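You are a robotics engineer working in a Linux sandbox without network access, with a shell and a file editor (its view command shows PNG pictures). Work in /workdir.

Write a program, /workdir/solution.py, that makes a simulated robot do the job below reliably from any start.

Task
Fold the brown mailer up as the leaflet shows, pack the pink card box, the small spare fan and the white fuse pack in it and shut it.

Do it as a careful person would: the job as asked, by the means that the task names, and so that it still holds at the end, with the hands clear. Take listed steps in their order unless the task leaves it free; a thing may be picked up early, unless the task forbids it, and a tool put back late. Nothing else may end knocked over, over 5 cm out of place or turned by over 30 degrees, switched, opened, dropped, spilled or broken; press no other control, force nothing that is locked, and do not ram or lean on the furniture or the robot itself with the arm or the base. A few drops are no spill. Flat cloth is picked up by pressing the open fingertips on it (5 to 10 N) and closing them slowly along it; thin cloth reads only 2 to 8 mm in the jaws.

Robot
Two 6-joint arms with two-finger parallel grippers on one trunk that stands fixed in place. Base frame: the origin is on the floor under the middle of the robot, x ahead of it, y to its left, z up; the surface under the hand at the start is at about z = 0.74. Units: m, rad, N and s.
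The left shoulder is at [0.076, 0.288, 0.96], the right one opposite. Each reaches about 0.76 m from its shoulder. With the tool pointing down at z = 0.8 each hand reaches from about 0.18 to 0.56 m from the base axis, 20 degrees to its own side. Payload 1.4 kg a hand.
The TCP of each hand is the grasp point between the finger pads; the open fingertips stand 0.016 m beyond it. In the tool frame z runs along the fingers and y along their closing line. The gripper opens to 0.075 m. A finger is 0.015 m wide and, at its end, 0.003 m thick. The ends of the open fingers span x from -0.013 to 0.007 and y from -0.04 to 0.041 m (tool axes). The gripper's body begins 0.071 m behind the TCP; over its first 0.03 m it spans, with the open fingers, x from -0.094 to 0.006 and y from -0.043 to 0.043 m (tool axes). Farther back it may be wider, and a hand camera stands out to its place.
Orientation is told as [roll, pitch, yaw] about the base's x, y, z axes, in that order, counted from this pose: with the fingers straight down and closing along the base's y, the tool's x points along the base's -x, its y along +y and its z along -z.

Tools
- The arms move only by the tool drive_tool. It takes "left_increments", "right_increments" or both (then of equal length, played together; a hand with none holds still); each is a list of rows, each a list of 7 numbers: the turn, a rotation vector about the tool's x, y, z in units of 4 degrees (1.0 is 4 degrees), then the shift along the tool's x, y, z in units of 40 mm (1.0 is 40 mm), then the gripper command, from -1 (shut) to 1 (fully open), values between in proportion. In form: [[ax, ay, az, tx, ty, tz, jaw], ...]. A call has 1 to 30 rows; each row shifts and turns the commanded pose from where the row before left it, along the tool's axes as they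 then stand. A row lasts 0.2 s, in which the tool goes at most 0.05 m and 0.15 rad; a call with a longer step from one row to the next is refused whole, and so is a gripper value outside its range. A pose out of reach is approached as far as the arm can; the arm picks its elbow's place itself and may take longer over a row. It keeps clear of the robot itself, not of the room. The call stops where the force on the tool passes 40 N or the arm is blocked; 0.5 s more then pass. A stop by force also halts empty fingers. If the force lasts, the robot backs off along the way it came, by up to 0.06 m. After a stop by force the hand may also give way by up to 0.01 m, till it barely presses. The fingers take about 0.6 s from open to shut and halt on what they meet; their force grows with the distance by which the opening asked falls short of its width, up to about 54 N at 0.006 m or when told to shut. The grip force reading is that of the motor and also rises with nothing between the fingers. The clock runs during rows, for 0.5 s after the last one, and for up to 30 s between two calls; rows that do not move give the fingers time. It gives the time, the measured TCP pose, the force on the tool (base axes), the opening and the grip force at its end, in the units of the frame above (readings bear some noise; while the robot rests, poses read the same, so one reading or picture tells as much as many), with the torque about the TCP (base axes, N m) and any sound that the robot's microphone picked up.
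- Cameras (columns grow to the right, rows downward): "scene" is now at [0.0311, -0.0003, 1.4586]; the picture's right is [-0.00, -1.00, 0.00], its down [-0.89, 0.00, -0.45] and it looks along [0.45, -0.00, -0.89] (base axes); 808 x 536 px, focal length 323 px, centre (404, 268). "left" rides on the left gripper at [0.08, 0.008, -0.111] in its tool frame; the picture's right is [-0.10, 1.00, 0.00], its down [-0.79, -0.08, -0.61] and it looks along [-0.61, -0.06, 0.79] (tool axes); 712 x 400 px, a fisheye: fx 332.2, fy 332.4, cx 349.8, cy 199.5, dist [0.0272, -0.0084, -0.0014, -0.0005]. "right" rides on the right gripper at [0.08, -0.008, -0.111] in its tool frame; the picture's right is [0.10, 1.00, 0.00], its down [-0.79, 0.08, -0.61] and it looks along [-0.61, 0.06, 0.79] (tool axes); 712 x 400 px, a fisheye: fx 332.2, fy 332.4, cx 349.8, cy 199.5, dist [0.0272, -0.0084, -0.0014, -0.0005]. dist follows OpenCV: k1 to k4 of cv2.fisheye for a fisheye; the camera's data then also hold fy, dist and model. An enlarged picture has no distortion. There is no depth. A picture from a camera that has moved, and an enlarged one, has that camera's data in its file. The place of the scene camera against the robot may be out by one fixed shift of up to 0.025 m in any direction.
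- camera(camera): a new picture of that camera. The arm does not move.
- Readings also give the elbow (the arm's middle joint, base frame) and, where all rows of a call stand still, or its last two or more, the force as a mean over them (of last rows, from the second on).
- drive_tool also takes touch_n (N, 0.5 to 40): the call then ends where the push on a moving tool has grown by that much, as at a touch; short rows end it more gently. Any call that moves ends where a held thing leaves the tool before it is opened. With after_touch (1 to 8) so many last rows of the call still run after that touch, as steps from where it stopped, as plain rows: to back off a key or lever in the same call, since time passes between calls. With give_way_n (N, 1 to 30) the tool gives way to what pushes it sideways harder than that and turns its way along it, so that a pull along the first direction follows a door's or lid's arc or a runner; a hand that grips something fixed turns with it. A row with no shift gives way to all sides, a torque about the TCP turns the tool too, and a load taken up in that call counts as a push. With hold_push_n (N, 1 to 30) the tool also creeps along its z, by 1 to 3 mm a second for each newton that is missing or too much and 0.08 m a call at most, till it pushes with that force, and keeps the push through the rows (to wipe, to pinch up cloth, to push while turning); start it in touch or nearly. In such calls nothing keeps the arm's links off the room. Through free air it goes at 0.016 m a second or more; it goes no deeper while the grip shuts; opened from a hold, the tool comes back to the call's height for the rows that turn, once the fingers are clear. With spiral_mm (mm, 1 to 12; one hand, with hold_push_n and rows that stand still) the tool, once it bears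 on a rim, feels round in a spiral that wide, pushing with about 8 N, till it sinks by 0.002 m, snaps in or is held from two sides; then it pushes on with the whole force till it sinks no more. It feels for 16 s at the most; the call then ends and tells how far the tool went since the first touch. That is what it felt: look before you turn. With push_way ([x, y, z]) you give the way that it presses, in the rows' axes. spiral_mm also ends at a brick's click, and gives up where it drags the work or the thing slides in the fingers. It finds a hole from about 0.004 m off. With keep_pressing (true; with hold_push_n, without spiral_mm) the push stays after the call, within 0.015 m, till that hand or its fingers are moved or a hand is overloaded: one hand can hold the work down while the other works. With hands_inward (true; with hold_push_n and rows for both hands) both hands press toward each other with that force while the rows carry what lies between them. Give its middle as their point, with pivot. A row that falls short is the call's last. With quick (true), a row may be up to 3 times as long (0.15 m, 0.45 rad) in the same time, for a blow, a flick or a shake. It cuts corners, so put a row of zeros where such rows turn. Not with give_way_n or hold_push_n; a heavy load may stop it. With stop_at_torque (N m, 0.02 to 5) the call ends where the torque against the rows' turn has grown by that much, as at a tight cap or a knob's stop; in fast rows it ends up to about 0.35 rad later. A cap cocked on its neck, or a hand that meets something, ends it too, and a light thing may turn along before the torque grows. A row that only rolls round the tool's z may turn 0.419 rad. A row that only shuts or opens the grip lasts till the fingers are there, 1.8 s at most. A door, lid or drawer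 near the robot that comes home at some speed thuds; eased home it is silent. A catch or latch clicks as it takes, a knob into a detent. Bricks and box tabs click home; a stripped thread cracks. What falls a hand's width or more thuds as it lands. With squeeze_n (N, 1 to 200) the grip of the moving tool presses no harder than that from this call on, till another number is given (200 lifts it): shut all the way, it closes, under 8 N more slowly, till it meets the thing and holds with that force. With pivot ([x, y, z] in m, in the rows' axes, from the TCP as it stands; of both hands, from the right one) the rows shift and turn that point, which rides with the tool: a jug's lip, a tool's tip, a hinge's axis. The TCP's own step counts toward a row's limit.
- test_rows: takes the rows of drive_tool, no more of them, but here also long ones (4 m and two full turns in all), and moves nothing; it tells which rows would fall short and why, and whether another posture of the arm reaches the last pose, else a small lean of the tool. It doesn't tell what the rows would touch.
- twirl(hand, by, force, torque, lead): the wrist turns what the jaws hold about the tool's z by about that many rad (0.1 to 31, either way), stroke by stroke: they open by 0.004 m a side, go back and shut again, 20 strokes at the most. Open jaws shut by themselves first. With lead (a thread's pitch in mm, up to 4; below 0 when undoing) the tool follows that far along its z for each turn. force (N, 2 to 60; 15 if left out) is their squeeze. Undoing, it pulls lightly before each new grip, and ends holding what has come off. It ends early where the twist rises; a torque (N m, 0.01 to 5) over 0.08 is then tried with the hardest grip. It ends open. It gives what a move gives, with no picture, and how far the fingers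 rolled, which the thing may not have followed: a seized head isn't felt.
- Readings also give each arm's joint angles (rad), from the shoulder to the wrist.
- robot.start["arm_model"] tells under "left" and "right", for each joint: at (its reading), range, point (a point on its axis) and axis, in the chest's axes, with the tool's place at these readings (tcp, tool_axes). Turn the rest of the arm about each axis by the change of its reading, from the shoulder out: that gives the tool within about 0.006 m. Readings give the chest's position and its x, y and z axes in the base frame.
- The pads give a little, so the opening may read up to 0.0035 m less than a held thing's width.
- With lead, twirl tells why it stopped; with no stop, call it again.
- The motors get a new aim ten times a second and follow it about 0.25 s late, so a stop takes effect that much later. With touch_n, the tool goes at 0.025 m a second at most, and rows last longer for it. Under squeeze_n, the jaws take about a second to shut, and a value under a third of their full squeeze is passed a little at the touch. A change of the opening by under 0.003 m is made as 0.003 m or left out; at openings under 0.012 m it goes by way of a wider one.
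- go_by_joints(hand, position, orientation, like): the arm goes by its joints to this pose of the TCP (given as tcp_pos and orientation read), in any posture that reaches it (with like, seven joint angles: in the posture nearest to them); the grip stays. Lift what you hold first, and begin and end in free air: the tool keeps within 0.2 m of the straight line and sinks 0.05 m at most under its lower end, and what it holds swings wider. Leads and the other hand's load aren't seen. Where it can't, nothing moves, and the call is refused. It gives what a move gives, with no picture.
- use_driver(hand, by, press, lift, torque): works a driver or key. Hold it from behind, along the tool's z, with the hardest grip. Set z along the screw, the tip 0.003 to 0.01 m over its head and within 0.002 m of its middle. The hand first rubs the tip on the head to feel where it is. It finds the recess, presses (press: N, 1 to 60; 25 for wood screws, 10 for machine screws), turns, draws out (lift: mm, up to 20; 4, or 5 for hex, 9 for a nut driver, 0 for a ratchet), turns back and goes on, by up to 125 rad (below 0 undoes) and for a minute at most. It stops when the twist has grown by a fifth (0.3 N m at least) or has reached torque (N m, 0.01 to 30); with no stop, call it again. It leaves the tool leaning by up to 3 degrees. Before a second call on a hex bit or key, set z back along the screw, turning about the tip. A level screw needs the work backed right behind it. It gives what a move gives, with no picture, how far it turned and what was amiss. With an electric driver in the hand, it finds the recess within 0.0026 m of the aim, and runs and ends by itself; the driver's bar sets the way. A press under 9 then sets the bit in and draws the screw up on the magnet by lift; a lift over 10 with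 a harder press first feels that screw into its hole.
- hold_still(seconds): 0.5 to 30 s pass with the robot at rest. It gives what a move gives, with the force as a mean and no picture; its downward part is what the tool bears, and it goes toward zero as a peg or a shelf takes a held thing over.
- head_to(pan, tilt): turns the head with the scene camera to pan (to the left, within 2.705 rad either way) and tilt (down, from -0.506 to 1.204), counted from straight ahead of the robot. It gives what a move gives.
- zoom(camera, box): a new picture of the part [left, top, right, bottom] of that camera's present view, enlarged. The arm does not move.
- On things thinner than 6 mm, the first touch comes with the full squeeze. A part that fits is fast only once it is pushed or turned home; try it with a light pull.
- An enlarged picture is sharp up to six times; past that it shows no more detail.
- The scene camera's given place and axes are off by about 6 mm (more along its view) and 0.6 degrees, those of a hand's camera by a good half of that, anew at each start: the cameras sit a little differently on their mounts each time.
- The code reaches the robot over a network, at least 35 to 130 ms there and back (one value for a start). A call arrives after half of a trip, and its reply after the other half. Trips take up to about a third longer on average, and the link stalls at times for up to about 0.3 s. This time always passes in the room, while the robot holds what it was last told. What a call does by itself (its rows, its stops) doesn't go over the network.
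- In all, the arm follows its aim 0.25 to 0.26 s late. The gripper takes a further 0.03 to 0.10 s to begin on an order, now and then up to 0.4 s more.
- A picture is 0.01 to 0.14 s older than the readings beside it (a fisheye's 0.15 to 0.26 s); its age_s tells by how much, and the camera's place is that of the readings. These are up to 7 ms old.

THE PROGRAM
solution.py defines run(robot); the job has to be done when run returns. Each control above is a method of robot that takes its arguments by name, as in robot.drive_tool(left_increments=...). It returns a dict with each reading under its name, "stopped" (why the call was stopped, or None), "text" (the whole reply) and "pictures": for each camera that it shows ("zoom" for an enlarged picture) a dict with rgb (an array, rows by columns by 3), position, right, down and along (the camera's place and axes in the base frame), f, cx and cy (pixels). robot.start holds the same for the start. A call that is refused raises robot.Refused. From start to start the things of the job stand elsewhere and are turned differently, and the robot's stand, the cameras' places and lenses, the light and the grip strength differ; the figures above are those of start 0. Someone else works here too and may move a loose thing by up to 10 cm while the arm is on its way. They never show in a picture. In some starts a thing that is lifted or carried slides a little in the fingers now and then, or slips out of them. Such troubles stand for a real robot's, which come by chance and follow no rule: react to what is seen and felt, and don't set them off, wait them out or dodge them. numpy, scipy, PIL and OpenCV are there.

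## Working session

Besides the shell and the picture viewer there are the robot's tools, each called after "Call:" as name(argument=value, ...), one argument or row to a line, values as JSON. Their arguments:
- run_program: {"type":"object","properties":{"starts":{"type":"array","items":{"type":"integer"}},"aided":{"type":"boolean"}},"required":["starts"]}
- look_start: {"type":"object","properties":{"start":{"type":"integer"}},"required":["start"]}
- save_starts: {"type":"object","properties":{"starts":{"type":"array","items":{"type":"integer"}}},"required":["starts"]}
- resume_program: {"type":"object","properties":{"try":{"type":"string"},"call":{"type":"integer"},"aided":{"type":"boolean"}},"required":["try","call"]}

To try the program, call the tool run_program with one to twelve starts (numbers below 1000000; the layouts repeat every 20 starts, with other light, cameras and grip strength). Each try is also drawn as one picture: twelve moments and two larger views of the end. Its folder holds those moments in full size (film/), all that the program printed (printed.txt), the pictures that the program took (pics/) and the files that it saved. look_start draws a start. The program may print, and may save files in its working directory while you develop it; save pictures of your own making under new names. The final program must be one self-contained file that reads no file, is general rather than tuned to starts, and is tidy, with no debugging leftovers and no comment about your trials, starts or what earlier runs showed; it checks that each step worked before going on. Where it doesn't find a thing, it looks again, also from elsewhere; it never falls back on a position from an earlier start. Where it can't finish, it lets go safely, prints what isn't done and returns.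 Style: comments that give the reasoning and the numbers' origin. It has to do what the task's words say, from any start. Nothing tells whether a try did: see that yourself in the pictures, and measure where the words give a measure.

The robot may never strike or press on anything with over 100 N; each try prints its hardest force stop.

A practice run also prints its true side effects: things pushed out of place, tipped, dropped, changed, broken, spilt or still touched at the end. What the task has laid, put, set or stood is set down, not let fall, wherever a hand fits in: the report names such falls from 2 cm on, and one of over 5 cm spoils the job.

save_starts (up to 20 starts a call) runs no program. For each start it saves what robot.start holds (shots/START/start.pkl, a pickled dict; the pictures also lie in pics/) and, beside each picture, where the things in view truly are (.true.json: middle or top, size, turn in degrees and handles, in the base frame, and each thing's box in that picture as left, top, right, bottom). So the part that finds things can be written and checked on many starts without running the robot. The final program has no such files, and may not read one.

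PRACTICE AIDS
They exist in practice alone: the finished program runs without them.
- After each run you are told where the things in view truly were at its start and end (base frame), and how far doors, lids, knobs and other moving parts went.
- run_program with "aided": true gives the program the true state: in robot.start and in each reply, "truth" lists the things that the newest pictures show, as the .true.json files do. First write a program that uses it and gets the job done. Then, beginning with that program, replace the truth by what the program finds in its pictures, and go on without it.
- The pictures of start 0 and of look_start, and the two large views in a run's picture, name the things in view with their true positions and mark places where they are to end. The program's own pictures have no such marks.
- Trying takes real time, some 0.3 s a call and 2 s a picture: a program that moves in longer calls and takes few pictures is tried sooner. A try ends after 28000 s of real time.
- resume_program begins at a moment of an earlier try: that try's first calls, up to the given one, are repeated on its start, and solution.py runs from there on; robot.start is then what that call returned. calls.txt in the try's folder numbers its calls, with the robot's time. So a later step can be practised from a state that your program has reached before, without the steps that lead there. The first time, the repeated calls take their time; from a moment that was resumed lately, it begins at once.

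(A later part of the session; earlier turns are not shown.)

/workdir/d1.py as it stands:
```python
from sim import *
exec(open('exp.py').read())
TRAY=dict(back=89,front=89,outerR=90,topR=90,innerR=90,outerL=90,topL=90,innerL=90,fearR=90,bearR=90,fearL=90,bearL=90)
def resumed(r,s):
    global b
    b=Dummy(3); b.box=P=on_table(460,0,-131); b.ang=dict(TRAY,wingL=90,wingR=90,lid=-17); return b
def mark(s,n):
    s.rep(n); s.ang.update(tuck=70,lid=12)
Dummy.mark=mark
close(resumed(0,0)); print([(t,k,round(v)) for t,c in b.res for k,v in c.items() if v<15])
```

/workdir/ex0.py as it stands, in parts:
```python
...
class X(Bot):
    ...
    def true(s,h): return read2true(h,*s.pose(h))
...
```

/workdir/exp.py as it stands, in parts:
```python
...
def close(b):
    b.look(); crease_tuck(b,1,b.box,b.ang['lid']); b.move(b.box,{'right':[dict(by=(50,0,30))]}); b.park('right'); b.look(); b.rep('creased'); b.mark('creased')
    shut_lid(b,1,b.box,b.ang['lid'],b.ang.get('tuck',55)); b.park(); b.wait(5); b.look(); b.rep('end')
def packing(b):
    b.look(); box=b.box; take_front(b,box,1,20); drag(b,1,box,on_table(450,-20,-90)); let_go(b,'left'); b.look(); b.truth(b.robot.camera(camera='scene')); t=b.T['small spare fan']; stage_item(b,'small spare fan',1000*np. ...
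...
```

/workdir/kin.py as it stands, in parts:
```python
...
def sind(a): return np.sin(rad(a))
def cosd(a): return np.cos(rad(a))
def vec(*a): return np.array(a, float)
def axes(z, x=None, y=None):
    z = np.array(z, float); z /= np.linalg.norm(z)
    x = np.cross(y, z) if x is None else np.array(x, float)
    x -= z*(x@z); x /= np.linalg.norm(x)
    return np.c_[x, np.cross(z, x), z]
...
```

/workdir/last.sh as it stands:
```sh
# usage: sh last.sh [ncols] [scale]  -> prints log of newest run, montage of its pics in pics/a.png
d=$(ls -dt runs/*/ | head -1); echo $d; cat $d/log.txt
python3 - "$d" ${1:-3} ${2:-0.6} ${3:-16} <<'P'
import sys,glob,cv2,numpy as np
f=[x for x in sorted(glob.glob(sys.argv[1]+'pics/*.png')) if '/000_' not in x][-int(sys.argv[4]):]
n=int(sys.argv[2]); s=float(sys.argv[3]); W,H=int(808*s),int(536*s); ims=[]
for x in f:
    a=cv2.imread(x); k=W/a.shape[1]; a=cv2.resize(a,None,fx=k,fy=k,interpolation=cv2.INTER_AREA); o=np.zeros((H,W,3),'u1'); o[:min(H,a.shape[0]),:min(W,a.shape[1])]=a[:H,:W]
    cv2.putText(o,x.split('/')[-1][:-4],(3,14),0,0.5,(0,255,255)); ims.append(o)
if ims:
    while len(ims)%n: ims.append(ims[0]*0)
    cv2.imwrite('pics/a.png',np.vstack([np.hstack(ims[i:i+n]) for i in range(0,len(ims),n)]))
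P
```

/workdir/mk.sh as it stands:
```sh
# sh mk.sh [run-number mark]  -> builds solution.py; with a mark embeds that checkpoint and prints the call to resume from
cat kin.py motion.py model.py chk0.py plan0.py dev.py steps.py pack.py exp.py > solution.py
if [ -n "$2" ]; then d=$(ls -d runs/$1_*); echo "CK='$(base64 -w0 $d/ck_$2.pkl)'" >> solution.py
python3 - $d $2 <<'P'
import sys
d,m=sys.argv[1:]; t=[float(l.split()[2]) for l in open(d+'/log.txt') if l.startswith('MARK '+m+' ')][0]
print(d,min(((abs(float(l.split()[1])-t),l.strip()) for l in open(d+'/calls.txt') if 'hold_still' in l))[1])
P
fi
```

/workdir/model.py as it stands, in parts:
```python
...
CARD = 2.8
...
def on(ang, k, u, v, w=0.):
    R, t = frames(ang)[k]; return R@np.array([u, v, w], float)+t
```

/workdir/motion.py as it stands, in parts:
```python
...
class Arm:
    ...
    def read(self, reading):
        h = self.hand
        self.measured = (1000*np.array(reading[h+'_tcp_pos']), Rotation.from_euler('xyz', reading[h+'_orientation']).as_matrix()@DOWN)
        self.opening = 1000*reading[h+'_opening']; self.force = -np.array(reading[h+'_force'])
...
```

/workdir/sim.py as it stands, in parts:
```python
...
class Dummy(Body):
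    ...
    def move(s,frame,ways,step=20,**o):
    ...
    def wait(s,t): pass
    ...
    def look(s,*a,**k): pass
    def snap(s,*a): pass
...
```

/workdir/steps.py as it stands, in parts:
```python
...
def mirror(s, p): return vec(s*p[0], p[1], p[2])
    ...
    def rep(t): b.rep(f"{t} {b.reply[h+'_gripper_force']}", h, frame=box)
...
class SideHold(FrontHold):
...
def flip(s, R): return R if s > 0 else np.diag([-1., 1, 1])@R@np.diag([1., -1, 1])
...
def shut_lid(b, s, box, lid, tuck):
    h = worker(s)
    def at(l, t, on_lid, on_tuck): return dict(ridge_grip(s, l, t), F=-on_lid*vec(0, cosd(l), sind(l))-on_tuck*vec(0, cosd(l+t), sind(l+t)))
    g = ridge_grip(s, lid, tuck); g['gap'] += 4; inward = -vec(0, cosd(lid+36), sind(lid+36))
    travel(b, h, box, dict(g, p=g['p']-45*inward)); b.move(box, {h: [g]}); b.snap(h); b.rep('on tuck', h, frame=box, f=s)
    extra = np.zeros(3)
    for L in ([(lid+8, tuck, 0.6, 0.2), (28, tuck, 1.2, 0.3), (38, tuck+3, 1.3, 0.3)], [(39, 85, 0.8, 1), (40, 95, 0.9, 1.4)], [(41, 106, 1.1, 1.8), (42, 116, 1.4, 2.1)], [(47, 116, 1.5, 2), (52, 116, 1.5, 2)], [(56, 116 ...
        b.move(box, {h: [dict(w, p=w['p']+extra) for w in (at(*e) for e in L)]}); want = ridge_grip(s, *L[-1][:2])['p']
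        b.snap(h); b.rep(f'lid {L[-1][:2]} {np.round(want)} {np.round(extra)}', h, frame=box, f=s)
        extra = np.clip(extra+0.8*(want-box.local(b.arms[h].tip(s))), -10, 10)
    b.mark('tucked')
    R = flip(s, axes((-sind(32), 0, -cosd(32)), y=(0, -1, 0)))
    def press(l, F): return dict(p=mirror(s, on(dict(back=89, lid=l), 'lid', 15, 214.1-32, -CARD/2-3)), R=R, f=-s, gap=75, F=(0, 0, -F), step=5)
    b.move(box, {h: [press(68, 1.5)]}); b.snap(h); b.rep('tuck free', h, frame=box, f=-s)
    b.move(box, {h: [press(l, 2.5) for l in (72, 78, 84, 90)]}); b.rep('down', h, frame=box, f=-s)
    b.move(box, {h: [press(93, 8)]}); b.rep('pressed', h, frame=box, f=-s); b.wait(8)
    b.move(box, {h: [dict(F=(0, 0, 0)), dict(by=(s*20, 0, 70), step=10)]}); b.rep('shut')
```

View /workdir/pics/a.png

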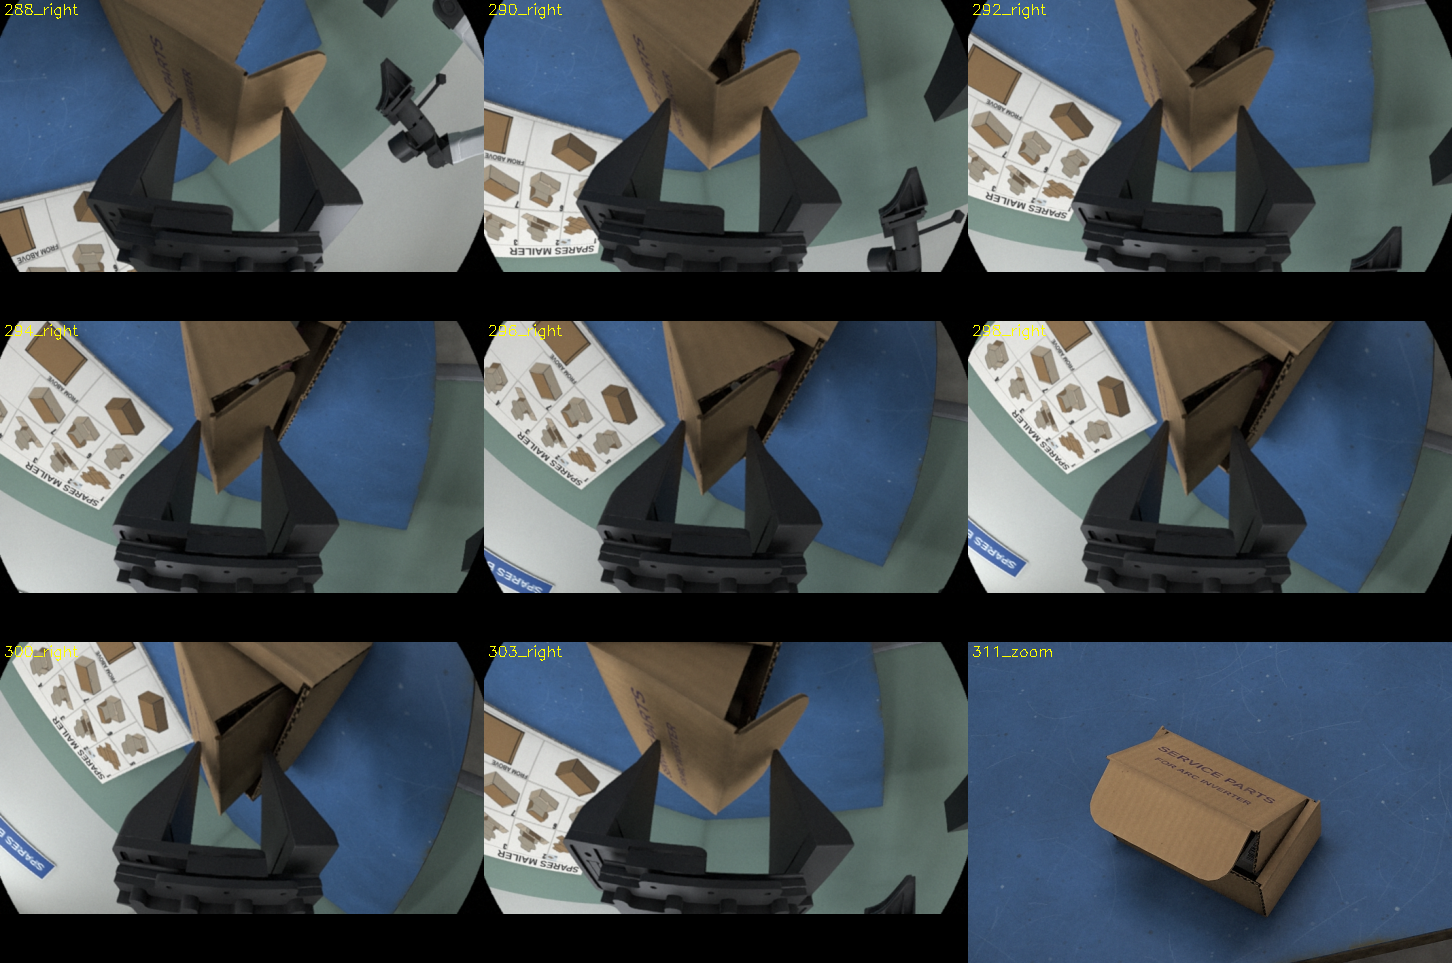

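```bash
cd /workdir && python3 - <<'P'
s=open('steps.py').read()
i=s.index("    R = flip(s, axes((-sind(32)")
s=s[:i]+'''    def press(l, line, gap, F):
        y = vec(0, -sind(line), cosd(line)); R = flip(s, axes(cosd(32)*np.cross((1, 0, 0), y)-[sind(32), 0, 0], y=y))
        return dict(p=mirror(s, on(dict(back=90.5, lid=l), 'lid', 15, 214.1-32, -CARD/2-3))+[0, 0, -4], R=R, f=-s, gap=gap, F=-F*vec(0, cosd(l), sind(l)), step=5)
    b.move(box, {h: [press(71, 116, 42, 2), press(77, 102, 52, 2.5)]}); b.snap(h); b.rep('tuck free', h, frame=box, f=-s)
    b.move(box, {h: [press(83, 92, 58, 2.5), press(88, 85, 58, 3)]}); b.rep('down', h, frame=box, f=-s)
    b.move(box, {h: [press(91, 85, 58, 6)]}); b.snap(h); b.rep('pressed', h, frame=box, f=-s); b.wait(10)
    b.move(box, {h: [dict(F=(0, 0, 0)), dict(by=(s*20, 0, 70), step=10)]}); b.rep('shut')
'''
open('steps.py','w').write(s)
s=open('exp.py').read().replace("b.wait(5); b.look(); b.rep('end')\n","b.look(); b.rep('end'); b.wait(30); b.look(); b.rep('later')\n")
open('exp.py','w').write(s)
P
python3 d1.py; sh mk.sh 057 creased
```

```text
[('tuck pinched', 'jr', 9), ('tuck 124', 'jr', 11)]
runs/057_start7 229 666.1 s hold_still
```

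Call:
resume_program(
  try="057_start7",
  call=229,
  aided=true,
)

```text
start 7: the program ran to its end; ended at 739 s after 27 calls; force stops 0; side effects: none; picture: runs/059_start7/film.png
truly, at the start (base frame, m): brown mailer middle [0.471, -0.017, 0.741], turned -84.0 degrees; pink card box middle [0.396, -0.326, 0.748], turned 34.0 degrees; brown mailer inside top [0.475, -0.017, 0.743], turned -84.0 degrees; small spare fan middle [0.555, 0.193, 0.748], turned 56.0 degrees; white fuse pack middle [0.508, -0.331, 0.748], turned 91.0 degrees; brown mailer right front ear middle [0.401, -0.132, 0.741], turned to -0.0 degrees (shut 90.0, open 0.0); brown mailer right inner wall middle [0.49, -0.205, 0.741], turned to -0.0 degrees (shut 90.0, open 0.0); brown mailer right wall top middle [0.487, -0.171, 0.741], turned to -0.0 degrees (shut 90.0, open 0.0); brown mailer right outer wall middle [0.483, -0.136, 0.741], turned to -0.0 degrees (shut 90.0, open 0.0); brown mailer front wall middle [0.389, -0.026, 0.741], turned to 0.0 degrees (shut 90.0, open 0.0); brown mailer right back ear middle [0.563, -0.116, 0.741], turned to 0.0 degrees (shut 90.0, open 0.0); brown mailer left inner wall middle [0.451, 0.171, 0.741], turned to -0.0 degrees (shut 90.0, open 0.0); brown mailer left front ear middle [0.379, 0.082, 0.741], turned to -0.0 degrees (shut 90.0, open 0.0); brown mailer back wall middle [0.554, -0.008, 0.741], turned to -0.0 degrees (shut 90.0, open 0.0); brown mailer left wall top middle [0.455, 0.137, 0.741], turned to -0.0 degrees (shut 90.0, open 0.0); brown mailer right lid wing middle [0.645, -0.1, 0.741], turned to 0.0 degrees (shut 90.0, open 0.0)
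truly, at the end (base frame, m): pink card box middle [0.446, -0.002, 0.751], turned -41.0 degrees; brown mailer right wall top middle [0.393, -0.059, 0.805], turned to 80.8 degrees (shut 90.0, open 0.0); brown mailer right outer wall middle [0.391, -0.061, 0.773], turned to 89.6 degrees (shut 90.0, open 0.0); brown mailer right inner wall middle [0.396, -0.056, 0.775], turned to 98.5 degrees (shut 90.0, open 0.0); brown mailer right lid wing middle [0.4, -0.053, 0.779], turned to 92.2 degrees (shut 90.0, open 0.0); brown mailer right front ear middle [0.371, -0.039, 0.772], turned to 89.5 degrees (shut 90.0, open 0.0); brown mailer front wall middle [0.411, 0.039, 0.773], turned to 89.2 degrees (shut 90.0, open 0.0); brown mailer tuck flap middle [0.413, 0.037, 0.772], turned to 88.1 degrees (shut 90.0, open 0.0)
truly, parts that move: brown mailer right front ear turns from 90 (shut) to 0 (open) degrees: -0 at the start, -0 to 89.5 on the way, 89.5 at the end; brown mailer right inner wall turns from 90 (shut) to 0 (open) degrees: -0 at the start, -0 to 98.5 on the way, 98.5 at the end; brown mailer right wall top turns from 90 (shut) to 0 (open) degrees: -0 at the start, -0 to 80.8 on the way, 80.8 at the end; brown mailer right outer wall turns from 90 (shut) to 0 (open) degrees: -0 at the start, -0 to 89.6 on the way, 89.6 at the end; brown mailer front wall turns from 90 (shut) to 0 (open) degrees: 0 at the start, 0 to 90.5 on the way, 89.2 at the end; brown mailer right back ear turns from 90 (shut) to 0 (open) degrees: 0 at the start, 0 to 89.5 on the way, 89.5 at the end; brown mailer left inner wall turns from 90 (shut) to 0 (open) degrees: -0 at the start, -0 to 98.4 on the way, 98.2 at the end; brown mailer left front ear turns from 90 (shut) to 0 (open) degrees: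 -0 at the start, -0 to 89.5 on the way, 89.5 at the end
```

```bash
cd /workdir && sh last.sh 3 0.6 6
```

```text
runs/059_start7/
on tuck r[14,-3,174] g67 F[5,-5,0] M=(451,4,0,-131.0,0) fearR=90 innerR=98 topR=81 outerR=90 front=90 bearR=90 innerL=98 fearL=90 back=91 topL=81 wingR=92 outerL=90 bearL=89 wingL=90 lid=10 tuck=69
lid (38, 71.0) [ 15. -51. 134.] [0. 0. 0.] r[14,-49,132] g61 F[6,-4,-1] M=(451,4,1,-131.0,0) lid=36 tuck=80
lid (40, 95) [ 15. -45. 115.] [ 1. -2.  2.] r[15,-44,116] g50 F[3,-1,-2] M=(451,4,0,-131.0,0) lid=39 tuck=96
lid (42, 116) [ 15. -35. 103.] [ 1. -3.  1.] r[15,-34,107] g42 F[1,0,-2] lid=38 tuck=115
lid (52, 116) [ 15. -41.  87.] [ 1. -3. -3.] r[15,-39,89] g42 F[-1,0,-5] lid=50 tuck=117
lid (60, 116) [ 15. -43.  74.] [ 1. -4. -4.] r[15,-42,74] g42 F[-2,0,-4] lid=60 tuck=115
lid (68, 113) [ 15. -46.  61.] [ 1. -5. -4.] r[14,-44,64] g42 F[0,1,-5] lid=66
MARK tucked 685.0
tuck free r[13,-6,81] g53 F[2,-2,-1] M=(450,5,0,-132.0,0) front=89 lid=77 tuck=100
down r[13,-7,67] g58 F[-4,0,-3] lid=90 tuck=90
pressed r[14,-8,65] g58 F[1,-2,-10] lid=92 tuck=88
shut lid=91
end 
later 
```

View /workdir/pics/a.png

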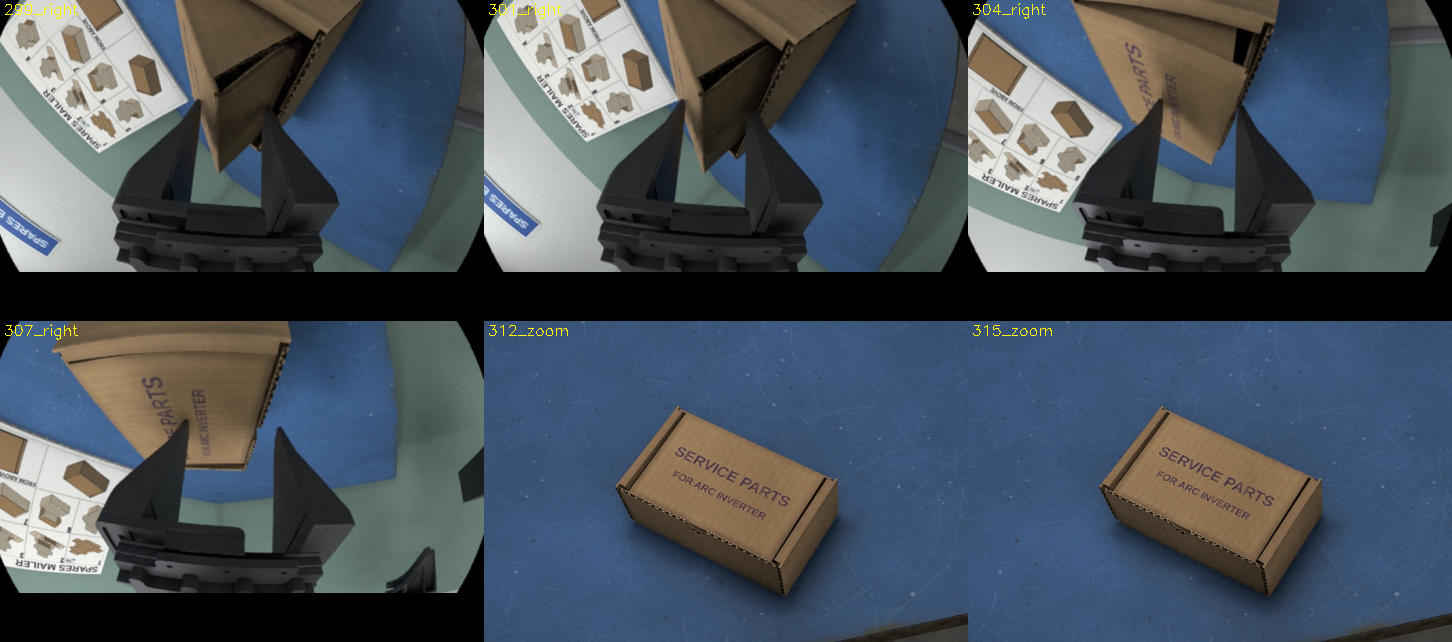

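```bash
cd /workdir && mkdir -p v1 && cp kin.py motion.py model.py chk0.py plan0.py dev.py steps.py pack.py exp.py v1/
ls old; cat old/t5.py old/t6.py old/t7.py | cut -c1-240; tail -30 runs/006_start7/solution.py | cut -c1-220; ls runs/006_start7 runs/006_start7/pics | head -40
```

```text
grip.py
lib0.py
rect.py
t1.py
t10.py
t11.py
t2.py
t3.py
t4.py
t5.py
t6.py
t7.py
t8.py
t9.py
from lib1 import *
exec(open('vis0.py').read().replace("return x,inl.sum(),np.sqrt(np.mean(r[inl]**2))","return x,inl.sum(),J.T@(J*w[:,None])"))
D={}
for st in (0,7):
  cal,log,start=pickle.load(open(f'runs/006_start{st}/log.pkl','rb'))
  T={t['name']:t for t in start['truth']}
  c=np.array(T['brown mailer']['centre'][:2]); d=np.array(T['brown mailer right inner wall']['handles'][0])-T['brown mailer left inner wall']['handles'][0]; yaw=np.arctan2(d[1],d[0])
  P2,T2=outline_samples(); P=place(P2,c,yaw,0.7428); Tt=place(T2,[0,0],yaw,0)
  for h in SG:
    L=[]; 
    for hh,cmd,r,pic in cal:
        if hh!=h: continue
        best=max((fit_camera(pic,P,Tt,rg) for rg in ((25,15,8,4,3,3),(40,25,15,8,4,3,3))),key=lambda t:t[1])
        x,n,H=best; p,R=np.array(r[h+'_tcp_pos']),rpyR(r[h+'_orientation'])
        C=np.c_[pic['right'],pic['down'],pic['along']]
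        L.append(dict(q=ik(h,p,R),qc=ik(h,*cmd),x=x,n=n,H=H,pos=pic['position'],C=C,mp=R.T@(pic['position']-p),mR=R.T@C,pic=pic))
    print(st,h,[l['n'] for l in L]); print(np.mean([l['mp'] for l in L],0),np.std([l['mp'] for l in L],0),np.mean([l['mR'] for l in L],0).T.ravel())
    D[st,h]=L
pickle.dump(D,open('cal.pkl','wb'))
from lib1 import *
from scipy.optimize import least_squares
D=pickle.load(open('cal.pkl','rb'))
def grav(h,q):
    p,R,P,A=chain(h,q)
    pts=[((P[1]+P[2])/2,1.4,1),((P[2]+P[3])/2,1.0,2),((P[3]+P[4])/2,0.45,3),(P[4]+R@[0,0,0.01],0.4,4),(P[4]+R@[0.008,0,0.085],0.75,5)]
    return np.array([sum(np.cross(c-P[j],[0,0,-9.81*m])@A[j] for c,m,k in pts if k>=j) for j in range(6)])
for key,L in D.items():
  h=key[1]; L=[l for l in L if l['n']>100]
  for l in L: l['g']=grav(h,l['q']); l['s']=np.clip((l['qc']-l['q'])/0.005,-1,1); l['S']=np.linalg.cholesky(l['H']).T/0.35
  for use in ('o','og','ogb','ogbs','ogbsk'):
    def res(x,out=False):
        r=[];E=[]
        for l in L:
            q=l['q']+x[:6]+('g' in use)*x[12:18]*l['g']/np.array([1,6,5,1.5,0.5,0.1])+('b' in use)*x[18:24]*np.tanh(l['g']/0.03)*[0,0,0,1,1,1]+('s' in use)*x[24:30]*l['s']+('k' in use)*x[30:36]*(l['q']-[0.6,0.6,1.3,0.8,1.57,0])
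            p,R=fk(h,q); pos=p+R@(l['mp']+x[6:9]); C=R@rv(x[9:12])@l['mR']
            e=np.r_[pos-l['pos']-l['x'][:3],logR(C@l['C'].T@rv(l['x'][3:]).T)]
            r.append(l['S']@e); E.append(np.r_[e[:3]+np.cross(e[3:],p-pos),e[3:]])
        if out: return np.array(E)
        return np.r_[np.ravel(r),x/0.02]
    s=least_squares(res,np.zeros(36),loss='soft_l1',f_scale=5,x_scale=0.01); E=res(s.x,True)*1000
    print(key,use,'cost',round(s.cost),'rms mm/mrad',np.round(E.std(0),1))
    if use in('ogbsk',): print(np.round(s.x*1000,1).reshape(6,6))
from lib1 import *
from scipy.optimize import least_squares
exec(open('t6.py').read().split('for key,L')[0])
O={}
for key,L in D.items():
  h=key[1]; L=[l for l in L if l['n']>100]
  for l in L:
    l['g']=grav(h,l['q']); l['s']=np.clip((l['qc']-l['q'])/0.005,-1,1)
    l['S']=np.linalg.cholesky(np.linalg.inv(np.linalg.inv(l['H'])*1.0+np.diag([0.0007**2]*3+[0.003**2]*3))).T
  def res(x,out=False):
        r=[];E=[]
        for l in L:
            q=l['q']+x[:6]+x[12:18]*l['g']/np.array([1,6,5,1.5,0.5,0.1])-0.0034*l['s']*[1,0,0,0,0,0]
            p,R=fk(h,q); pos=p+R@(l['mp']+x[6:9]); C=R@rv(x[9:12])@l['mR']
            e=np.r_[pos-l['pos']-l['x'][:3],logR(C@l['C'].T@rv(l['x'][3:]).T)]
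            r.append(l['S']@e); E.append(np.r_[e[:3]+np.cross(e[3:],p-pos),e[3:]])
        if out: return np.array(E)
        return np.r_[np.ravel(r),x/np.r_[[0.025]*6,[0.0025]*3,[0.004]*3,[0.01]*6]]
  s=least_squares(res,np.zeros(18),x_scale=0.01); E=res(s.x,True)*1000
  print(key,round(s.cost),np.round(E.std(0),1),np.round(s.x*1000,1)); O[key]=np.round(s.x,4).tolist()
src=open('t6.py').read()
open('calfix.py','w').write('CAL='+repr(O)+'\n'+src[src.index('def grav'):src.index('for key,L')]+'''
def qerr(h,q): x=np.array(CAL[START,h]); return x[:6]+x[12:18]*grav(h,q)/np.array([1,6,5,1.5,0.5,0.1])
def true2read(h,p,R): q=ik(h,np.array(p,float),R); return fk(h,q-qerr(h,q))
def read2true(h,p,R): q=ik(h,p,R); return fk(h,q+qerr(h,q))
''')
    def jgo(s,h,p,R,jaw=None,hold=0,**kw):
        L=s.jline(h,p,R,jaw); return s.run({h:L+[L[-1]]*hold},**kw)
    def show(s,h,tag=''):
        p,R=s.pose(h); pc,Rc=s.cmd[h]
        say(tag,h[0],'t',s.last['time'],'p',p,'err mm',np.round((p-pc)*1000,1),'deg',np.round(np.degrees(logR(R@Rc.T)),1),'F',s.last[h+'_force'],'op',s.last[h+'_opening'])
def run(robot):
    b=Bot(robot); rng=np.random.default_rng(1); cal=[]; trk=[]
    T={t['name']:t for t in robot.start['truth']}
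    c=np.array(T['brown mailer']['centre'])
    c0=np.array([min(c[0],0.44),c[1],0])
    for h,sg in SG.items(): b.jgo(h,[0.22,sg*0.48,0.98],deg(0,0,0))
    for h,sg in SG.items():
        n=0
        while n<26:
            p=c0+[rng.uniform(-0.06,0.1),sg*rng.uniform(-0.05,0.15),rng.uniform(0.82,0.92)]
            R=deg(sg*rng.uniform(-40,25),rng.uniform(-30,20),0)@Rz(sg*rng.uniform(-1.2,2.6))
            if margin(ik(h,p,R))<0.08: continue
            cam=p+R@[0.08,0,-0.111]; al=R@[-0.61,0,0.79]; d=c+[0.04,0,0]-cam
            if d@al/np.linalg.norm(d)<0.9: continue
            L=b.jline(h,p,R)
            if min(e[0][2] for e in L)<0.80: continue
            b.run({h:L+[L[-1]]*2}); n+=1
            r=robot.camera(camera=h); cal.append((h,b.cmd[h],b.last,r['pictures'][h]))
            if n%3==0:
                q=ik(h,*b.cmd[h])
                for k in range(4):
                    q=q+rng.uniform(-0.025,0.025,6)
                    if margin(q)>0.02: b.go(h,*fk(h,q),hold=1)
        b.jgo(h,[0.22,sg*0.48,0.98],deg(0,0,0))
    pickle.dump((cal,b.log,robot.start),open('log.pkl','wb'))
runs/006_start7:
calls.txt
film
film.png
log.pkl
pics
printed.txt
solution.py

runs/006_start7/pics:
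000_left.json
000_left.png
000_right.json
000_right.png
000_scene.json
000_scene.png
005_left.json
005_left.png
007_left.json
007_left.png
010_left.json
010_left.png
017_left.json
017_left.png
019_left.json
019_left.png
021_left.json
021_left.png
029_left.json
029_left.png
031_left.json
031_left.png
033_left.json
033_left.png
040_left.json
040_left.png
043_left.json
043_left.png
046_left.json
046_left.png
```

View /workdir/pics/all.png

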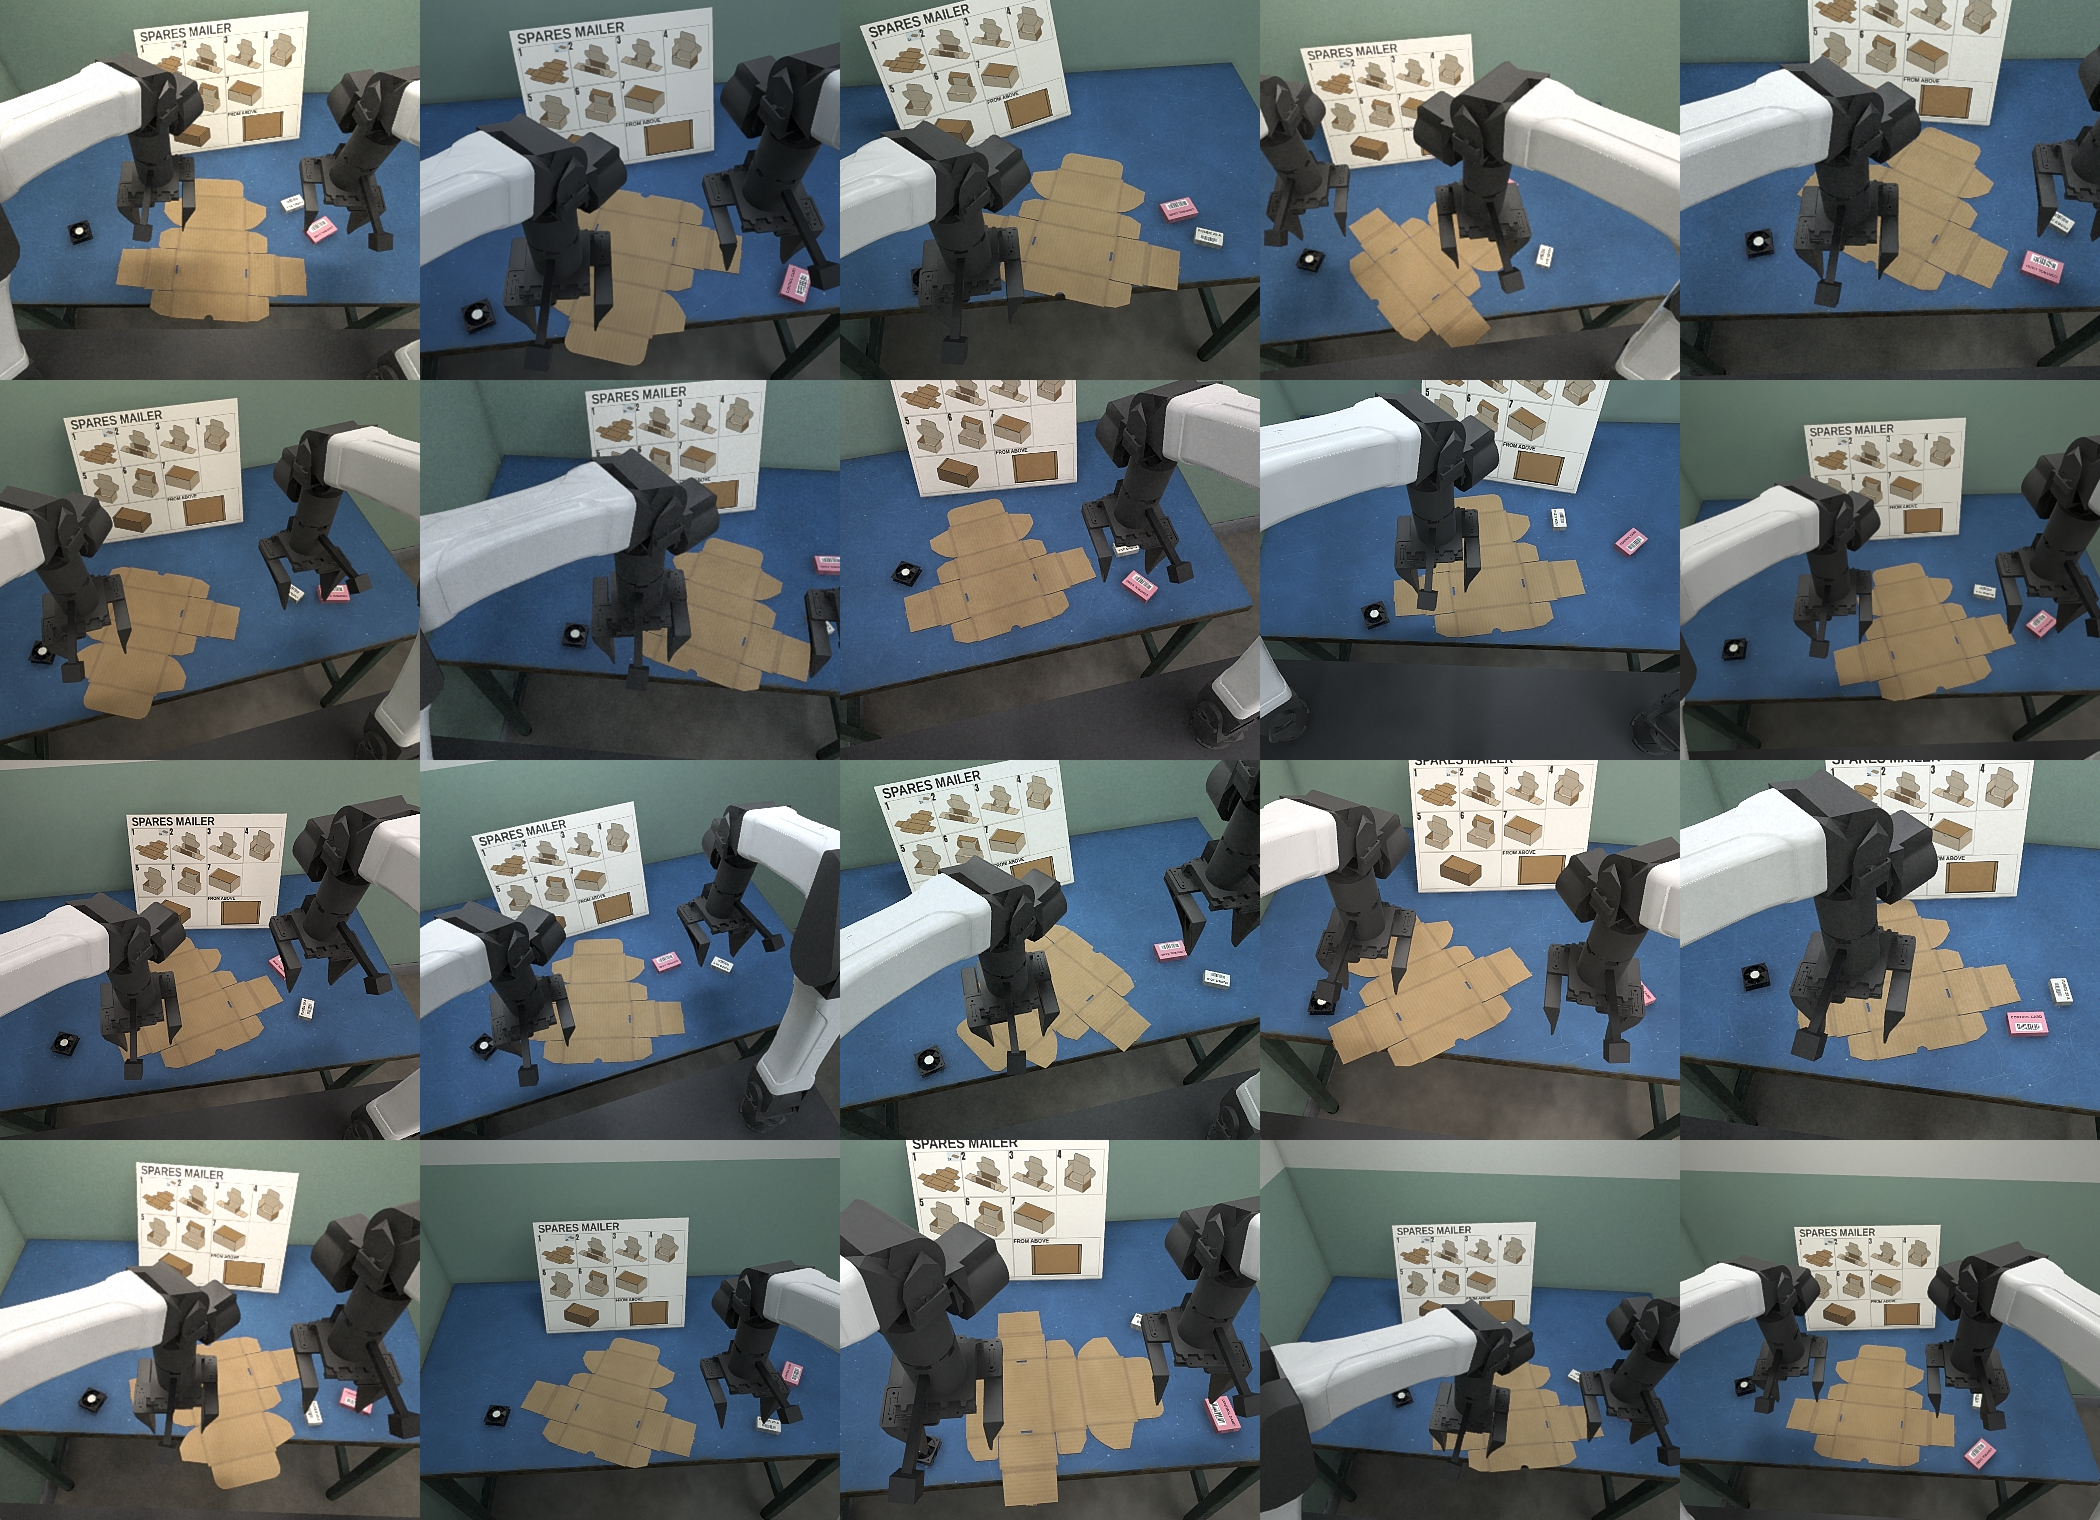

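```bash
cd /workdir && cat > t_.py <<'E'
import pickle,json,glob,numpy as np,cv2
np.set_printoptions(precision=2,suppress=True,linewidth=200)
for s in range(20):
    st=pickle.load(open(f'shots/{s}/start.pkl','rb')); o=f'{s:2d} '
    for c in ('scene','left','right'):
        p=st['pictures'][c]; f=cv2.GaussianBlur(p['rgb'].astype('f4'),(0,0),1); R,G,B=f[...,0],f[...,1],f[...,2]
        w=(R-B)/(R+B+10); g=(2*G-R-B)/(R+2*G+B+20); v=f.mean(2)
        for m in (w<-0.25,(w>0.18)&(v>40)&(g>-0.05)): o+=f'{np.median(w[m]):5.2f} {np.median(g[m]):5.2f} {np.median(v[m]):3.0f}, ' if m.any() else '-'
        o+='|'
    p=st['pictures']['scene']; T=json.load(open(f'shots/{s}/pics/000_scene.true.json'))['things']
    print(o,round(p['f']),np.array(p['position']),st['head_pan_tilt'] if 'head_pan_tilt' in st else [st[k] for k in st if 'head' in k],{t['centre'][2] for t in T if 'mailer' in t['name'] and 'centre' in t})
print(st.keys(), {k:(type(v).__name__) for k,v in st['pictures']['left'].items()})
print(open(sorted(glob.glob('runs/059*/pics/*zoom.json'))[0]).read())
E
python3 t_.py
```

```text
 0 -0.28 -0.00 103,  0.25  0.02 138, |-0.30 -0.00  75,  0.25  0.02 110, |-0.28 -0.00  90,  0.26  0.02 122, | 323 [ 0.03 -0.    1.46] [[-0.003, 1.1]] {0.741}
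 1 -0.37 -0.03  76,  0.23  0.02  93, |-0.38 -0.03 110, -|-0.37 -0.03  90,  0.22  0.01 102, | 415 [ 0.04 -0.01  1.47] [[-0.122, 0.981]] {0.741}
 2 -0.35 -0.01  85,  0.20  0.03 126, |-0.35 -0.01  94,  0.19  0.03 135, |-0.32 -0.02  90,  0.22  0.02 128, | 408 [ 0.04 -0.01  1.47] [[-0.108, 1.009]] {0.741}
 3 -0.30 -0.01  98,  0.23  0.02 142, |-0.32 -0.01  88,  0.22  0.02 134, |-0.30 -0.01 110,  0.22  0.01 153, | 324 [ 0.03 -0.01  1.46] [[-0.129, 1.068]] {0.741}
 4 -0.33 -0.01  86,  0.20  0.03 135, |-0.32 -0.01  87,  0.21  0.02 134, |-0.33 -0.02  89,  0.20  0.02 135, | 412 [ 0.04 -0.    1.46] [[-0.033, 1.047]] {0.741}
 5 -0.29 -0.00  78,  0.25  0.02 114, |-0.30 -0.00  80,  0.25  0.02 117, |-0.28  0.00  93,  0.25  0.02 125, | 344 [ 0.03 -0.02  1.46] [[-0.251, 1.04]] {0.741}
 6 -0.37 -0.02  77,  0.18  0.02 112, |-0.36 -0.02  94,  0.18  0.02 133, |-0.34 -0.01  95,  0.20  0.03 143, | 377 [0.04 0.01 1.46] [[0.086, 1.031]] {0.741}
 7 -0.33 -0.02  84,  0.22  0.01 128, |-0.36 -0.03  90,  0.22  0.01 111, |-0.34 -0.02  97,  0.19  0.02 138, | 352 [ 0.03 -0.02  1.46] [[-0.227, 1.136]] {0.741}
 8 -0.36 -0.02  90,  0.18  0.03 128, |-0.30 -0.02  97,  0.23  0.01 148, |-0.33 -0.01  95,  0.20  0.03 138, | 337 [0.02 0.   1.45] [[0.035, 1.201]] {0.741}
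 9 -0.32 -0.01  78,  0.22  0.02 118, |-0.33 -0.01  93,  0.20  0.02 137, |-0.31 -0.01  98,  0.22  0.02 142, | 331 [ 0.04 -0.    1.46] [[-0.038, 1.031]] {0.741}
10 -0.29 -0.02  78,  0.24  0.01 123, |-0.31 -0.01  97,  0.22  0.02 145, |-0.31 -0.02 119,  0.21  0.02 155, | 317 [ 0.04 -0.01  1.46] [[-0.147, 1.035]] {0.741}
11 -0.36 -0.02  84,  0.21  0.02 112, |-0.32 -0.02 101,  0.21  0.01 159, |-0.34 -0.02  96,  0.19  0.02 152, | 311 [ 0.03 -0.03  1.46] [[-0.319, 1.059]] {0.741}
12 -0.34 -0.01 100,  0.19  0.03 148, |-0.30 -0.00 105,  0.22  0.02 163, |-0.33 -0.01 108,  0.19  0.03 159, | 367 [ 0.03 -0.02  1.46] [[-0.225, 1.054]] {0.741}
13 -0.31 -0.01 112,  0.22  0.01 151, |-0.30 -0.01 123,  0.23  0.02 169, |-0.32 -0.01 113,  0.20  0.02 150, | 395 [0.04 0.01 1.46] [[0.113, 1.031]] {0.741}
14 -0.34 -0.02 104,  0.19  0.02 150, |-0.33 -0.02  96,  0.20  0.01 146, |-0.30 -0.02 108,  0.21  0.01 157, | 419 [0.04 0.01 1.46] [[0.134, 1.031]] {0.741}
15 -0.28 -0.01 109,  0.24  0.01 159, |-0.30 -0.00 134,  0.21  0.02 197, |-0.28 -0.00 144,  0.21  0.02 210, | 335 [0.04 0.   1.46] [[0.023, 1.037]] {0.741}
16 -0.36 -0.01  75,  0.19  0.03 110, |-0.34 -0.02 101,  0.18  0.02 148, |-0.36 -0.02 108,  0.19  0.02 115, | 338 [ 0.05 -0.01  1.47] [[-0.061, 0.935]] {0.741}
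17 -0.32 -0.01  96,  0.21  0.02 145, |-0.37 -0.02  93,  0.22  0.03 110, |-0.31 -0.02  81,  0.23  0.01 121, | 414 [ 0.04 -0.01  1.47] [[-0.075, 1.018]] {0.741}
18 -0.34 -0.02  83,  0.20  0.02 125, |-0.37 -0.02 105,  0.18  0.03  43, |-0.37 -0.02 101,  0.21  0.02 110, | 306 [0.04 0.01 1.47] [[0.098, 0.951]] {0.741}
19 -0.32 -0.01  84,  0.22  0.02 130, |-0.31 -0.01  80,  0.23  0.02 124, |-0.31 -0.01 102,  0.23  0.02 151, | 306 [0.04 0.01 1.47] [[0.061, 0.969]] {0.741}
dict_keys(['stopped', 'text', 'time', 'left_tcp_pos', 'left_orientation', 'left_force', 'left_ft_torque', 'left_opening', 'left_gripper_force', 'left_joint angles', 'left_elbow', 'right_tcp_pos', 'right_orientation', 'right_force', 'right_ft_torque', 'right_opening', 'right_gripper_force', 'right_joint angles', 'right_elbow', 'chest position', 'chest axes', 'head pan, tilt', 'pictures', 'arm_model']) {'position': 'ndarray', 'right': 'ndarray', 'down': 'ndarray', 'along': 'ndarray', 'f': 'float', 'cx': 'float', 'cy': 'float', 'fy': 'float', 'dist': 'ndarray', 'model': 'str', 'age_s': 'float', 'rgb': 'ndarray'}
{"position": [0.0257, -0.0165, 1.4559], "right": [-0.2247, -0.9744, 0.0], "down": [-0.8836, 0.2038, -0.4215], "along": [0.4107, -0.0947, -0.9068], "f": 1336.8, "cx": 610.7, "cy": 444.4, "age_s": 0.028}
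```

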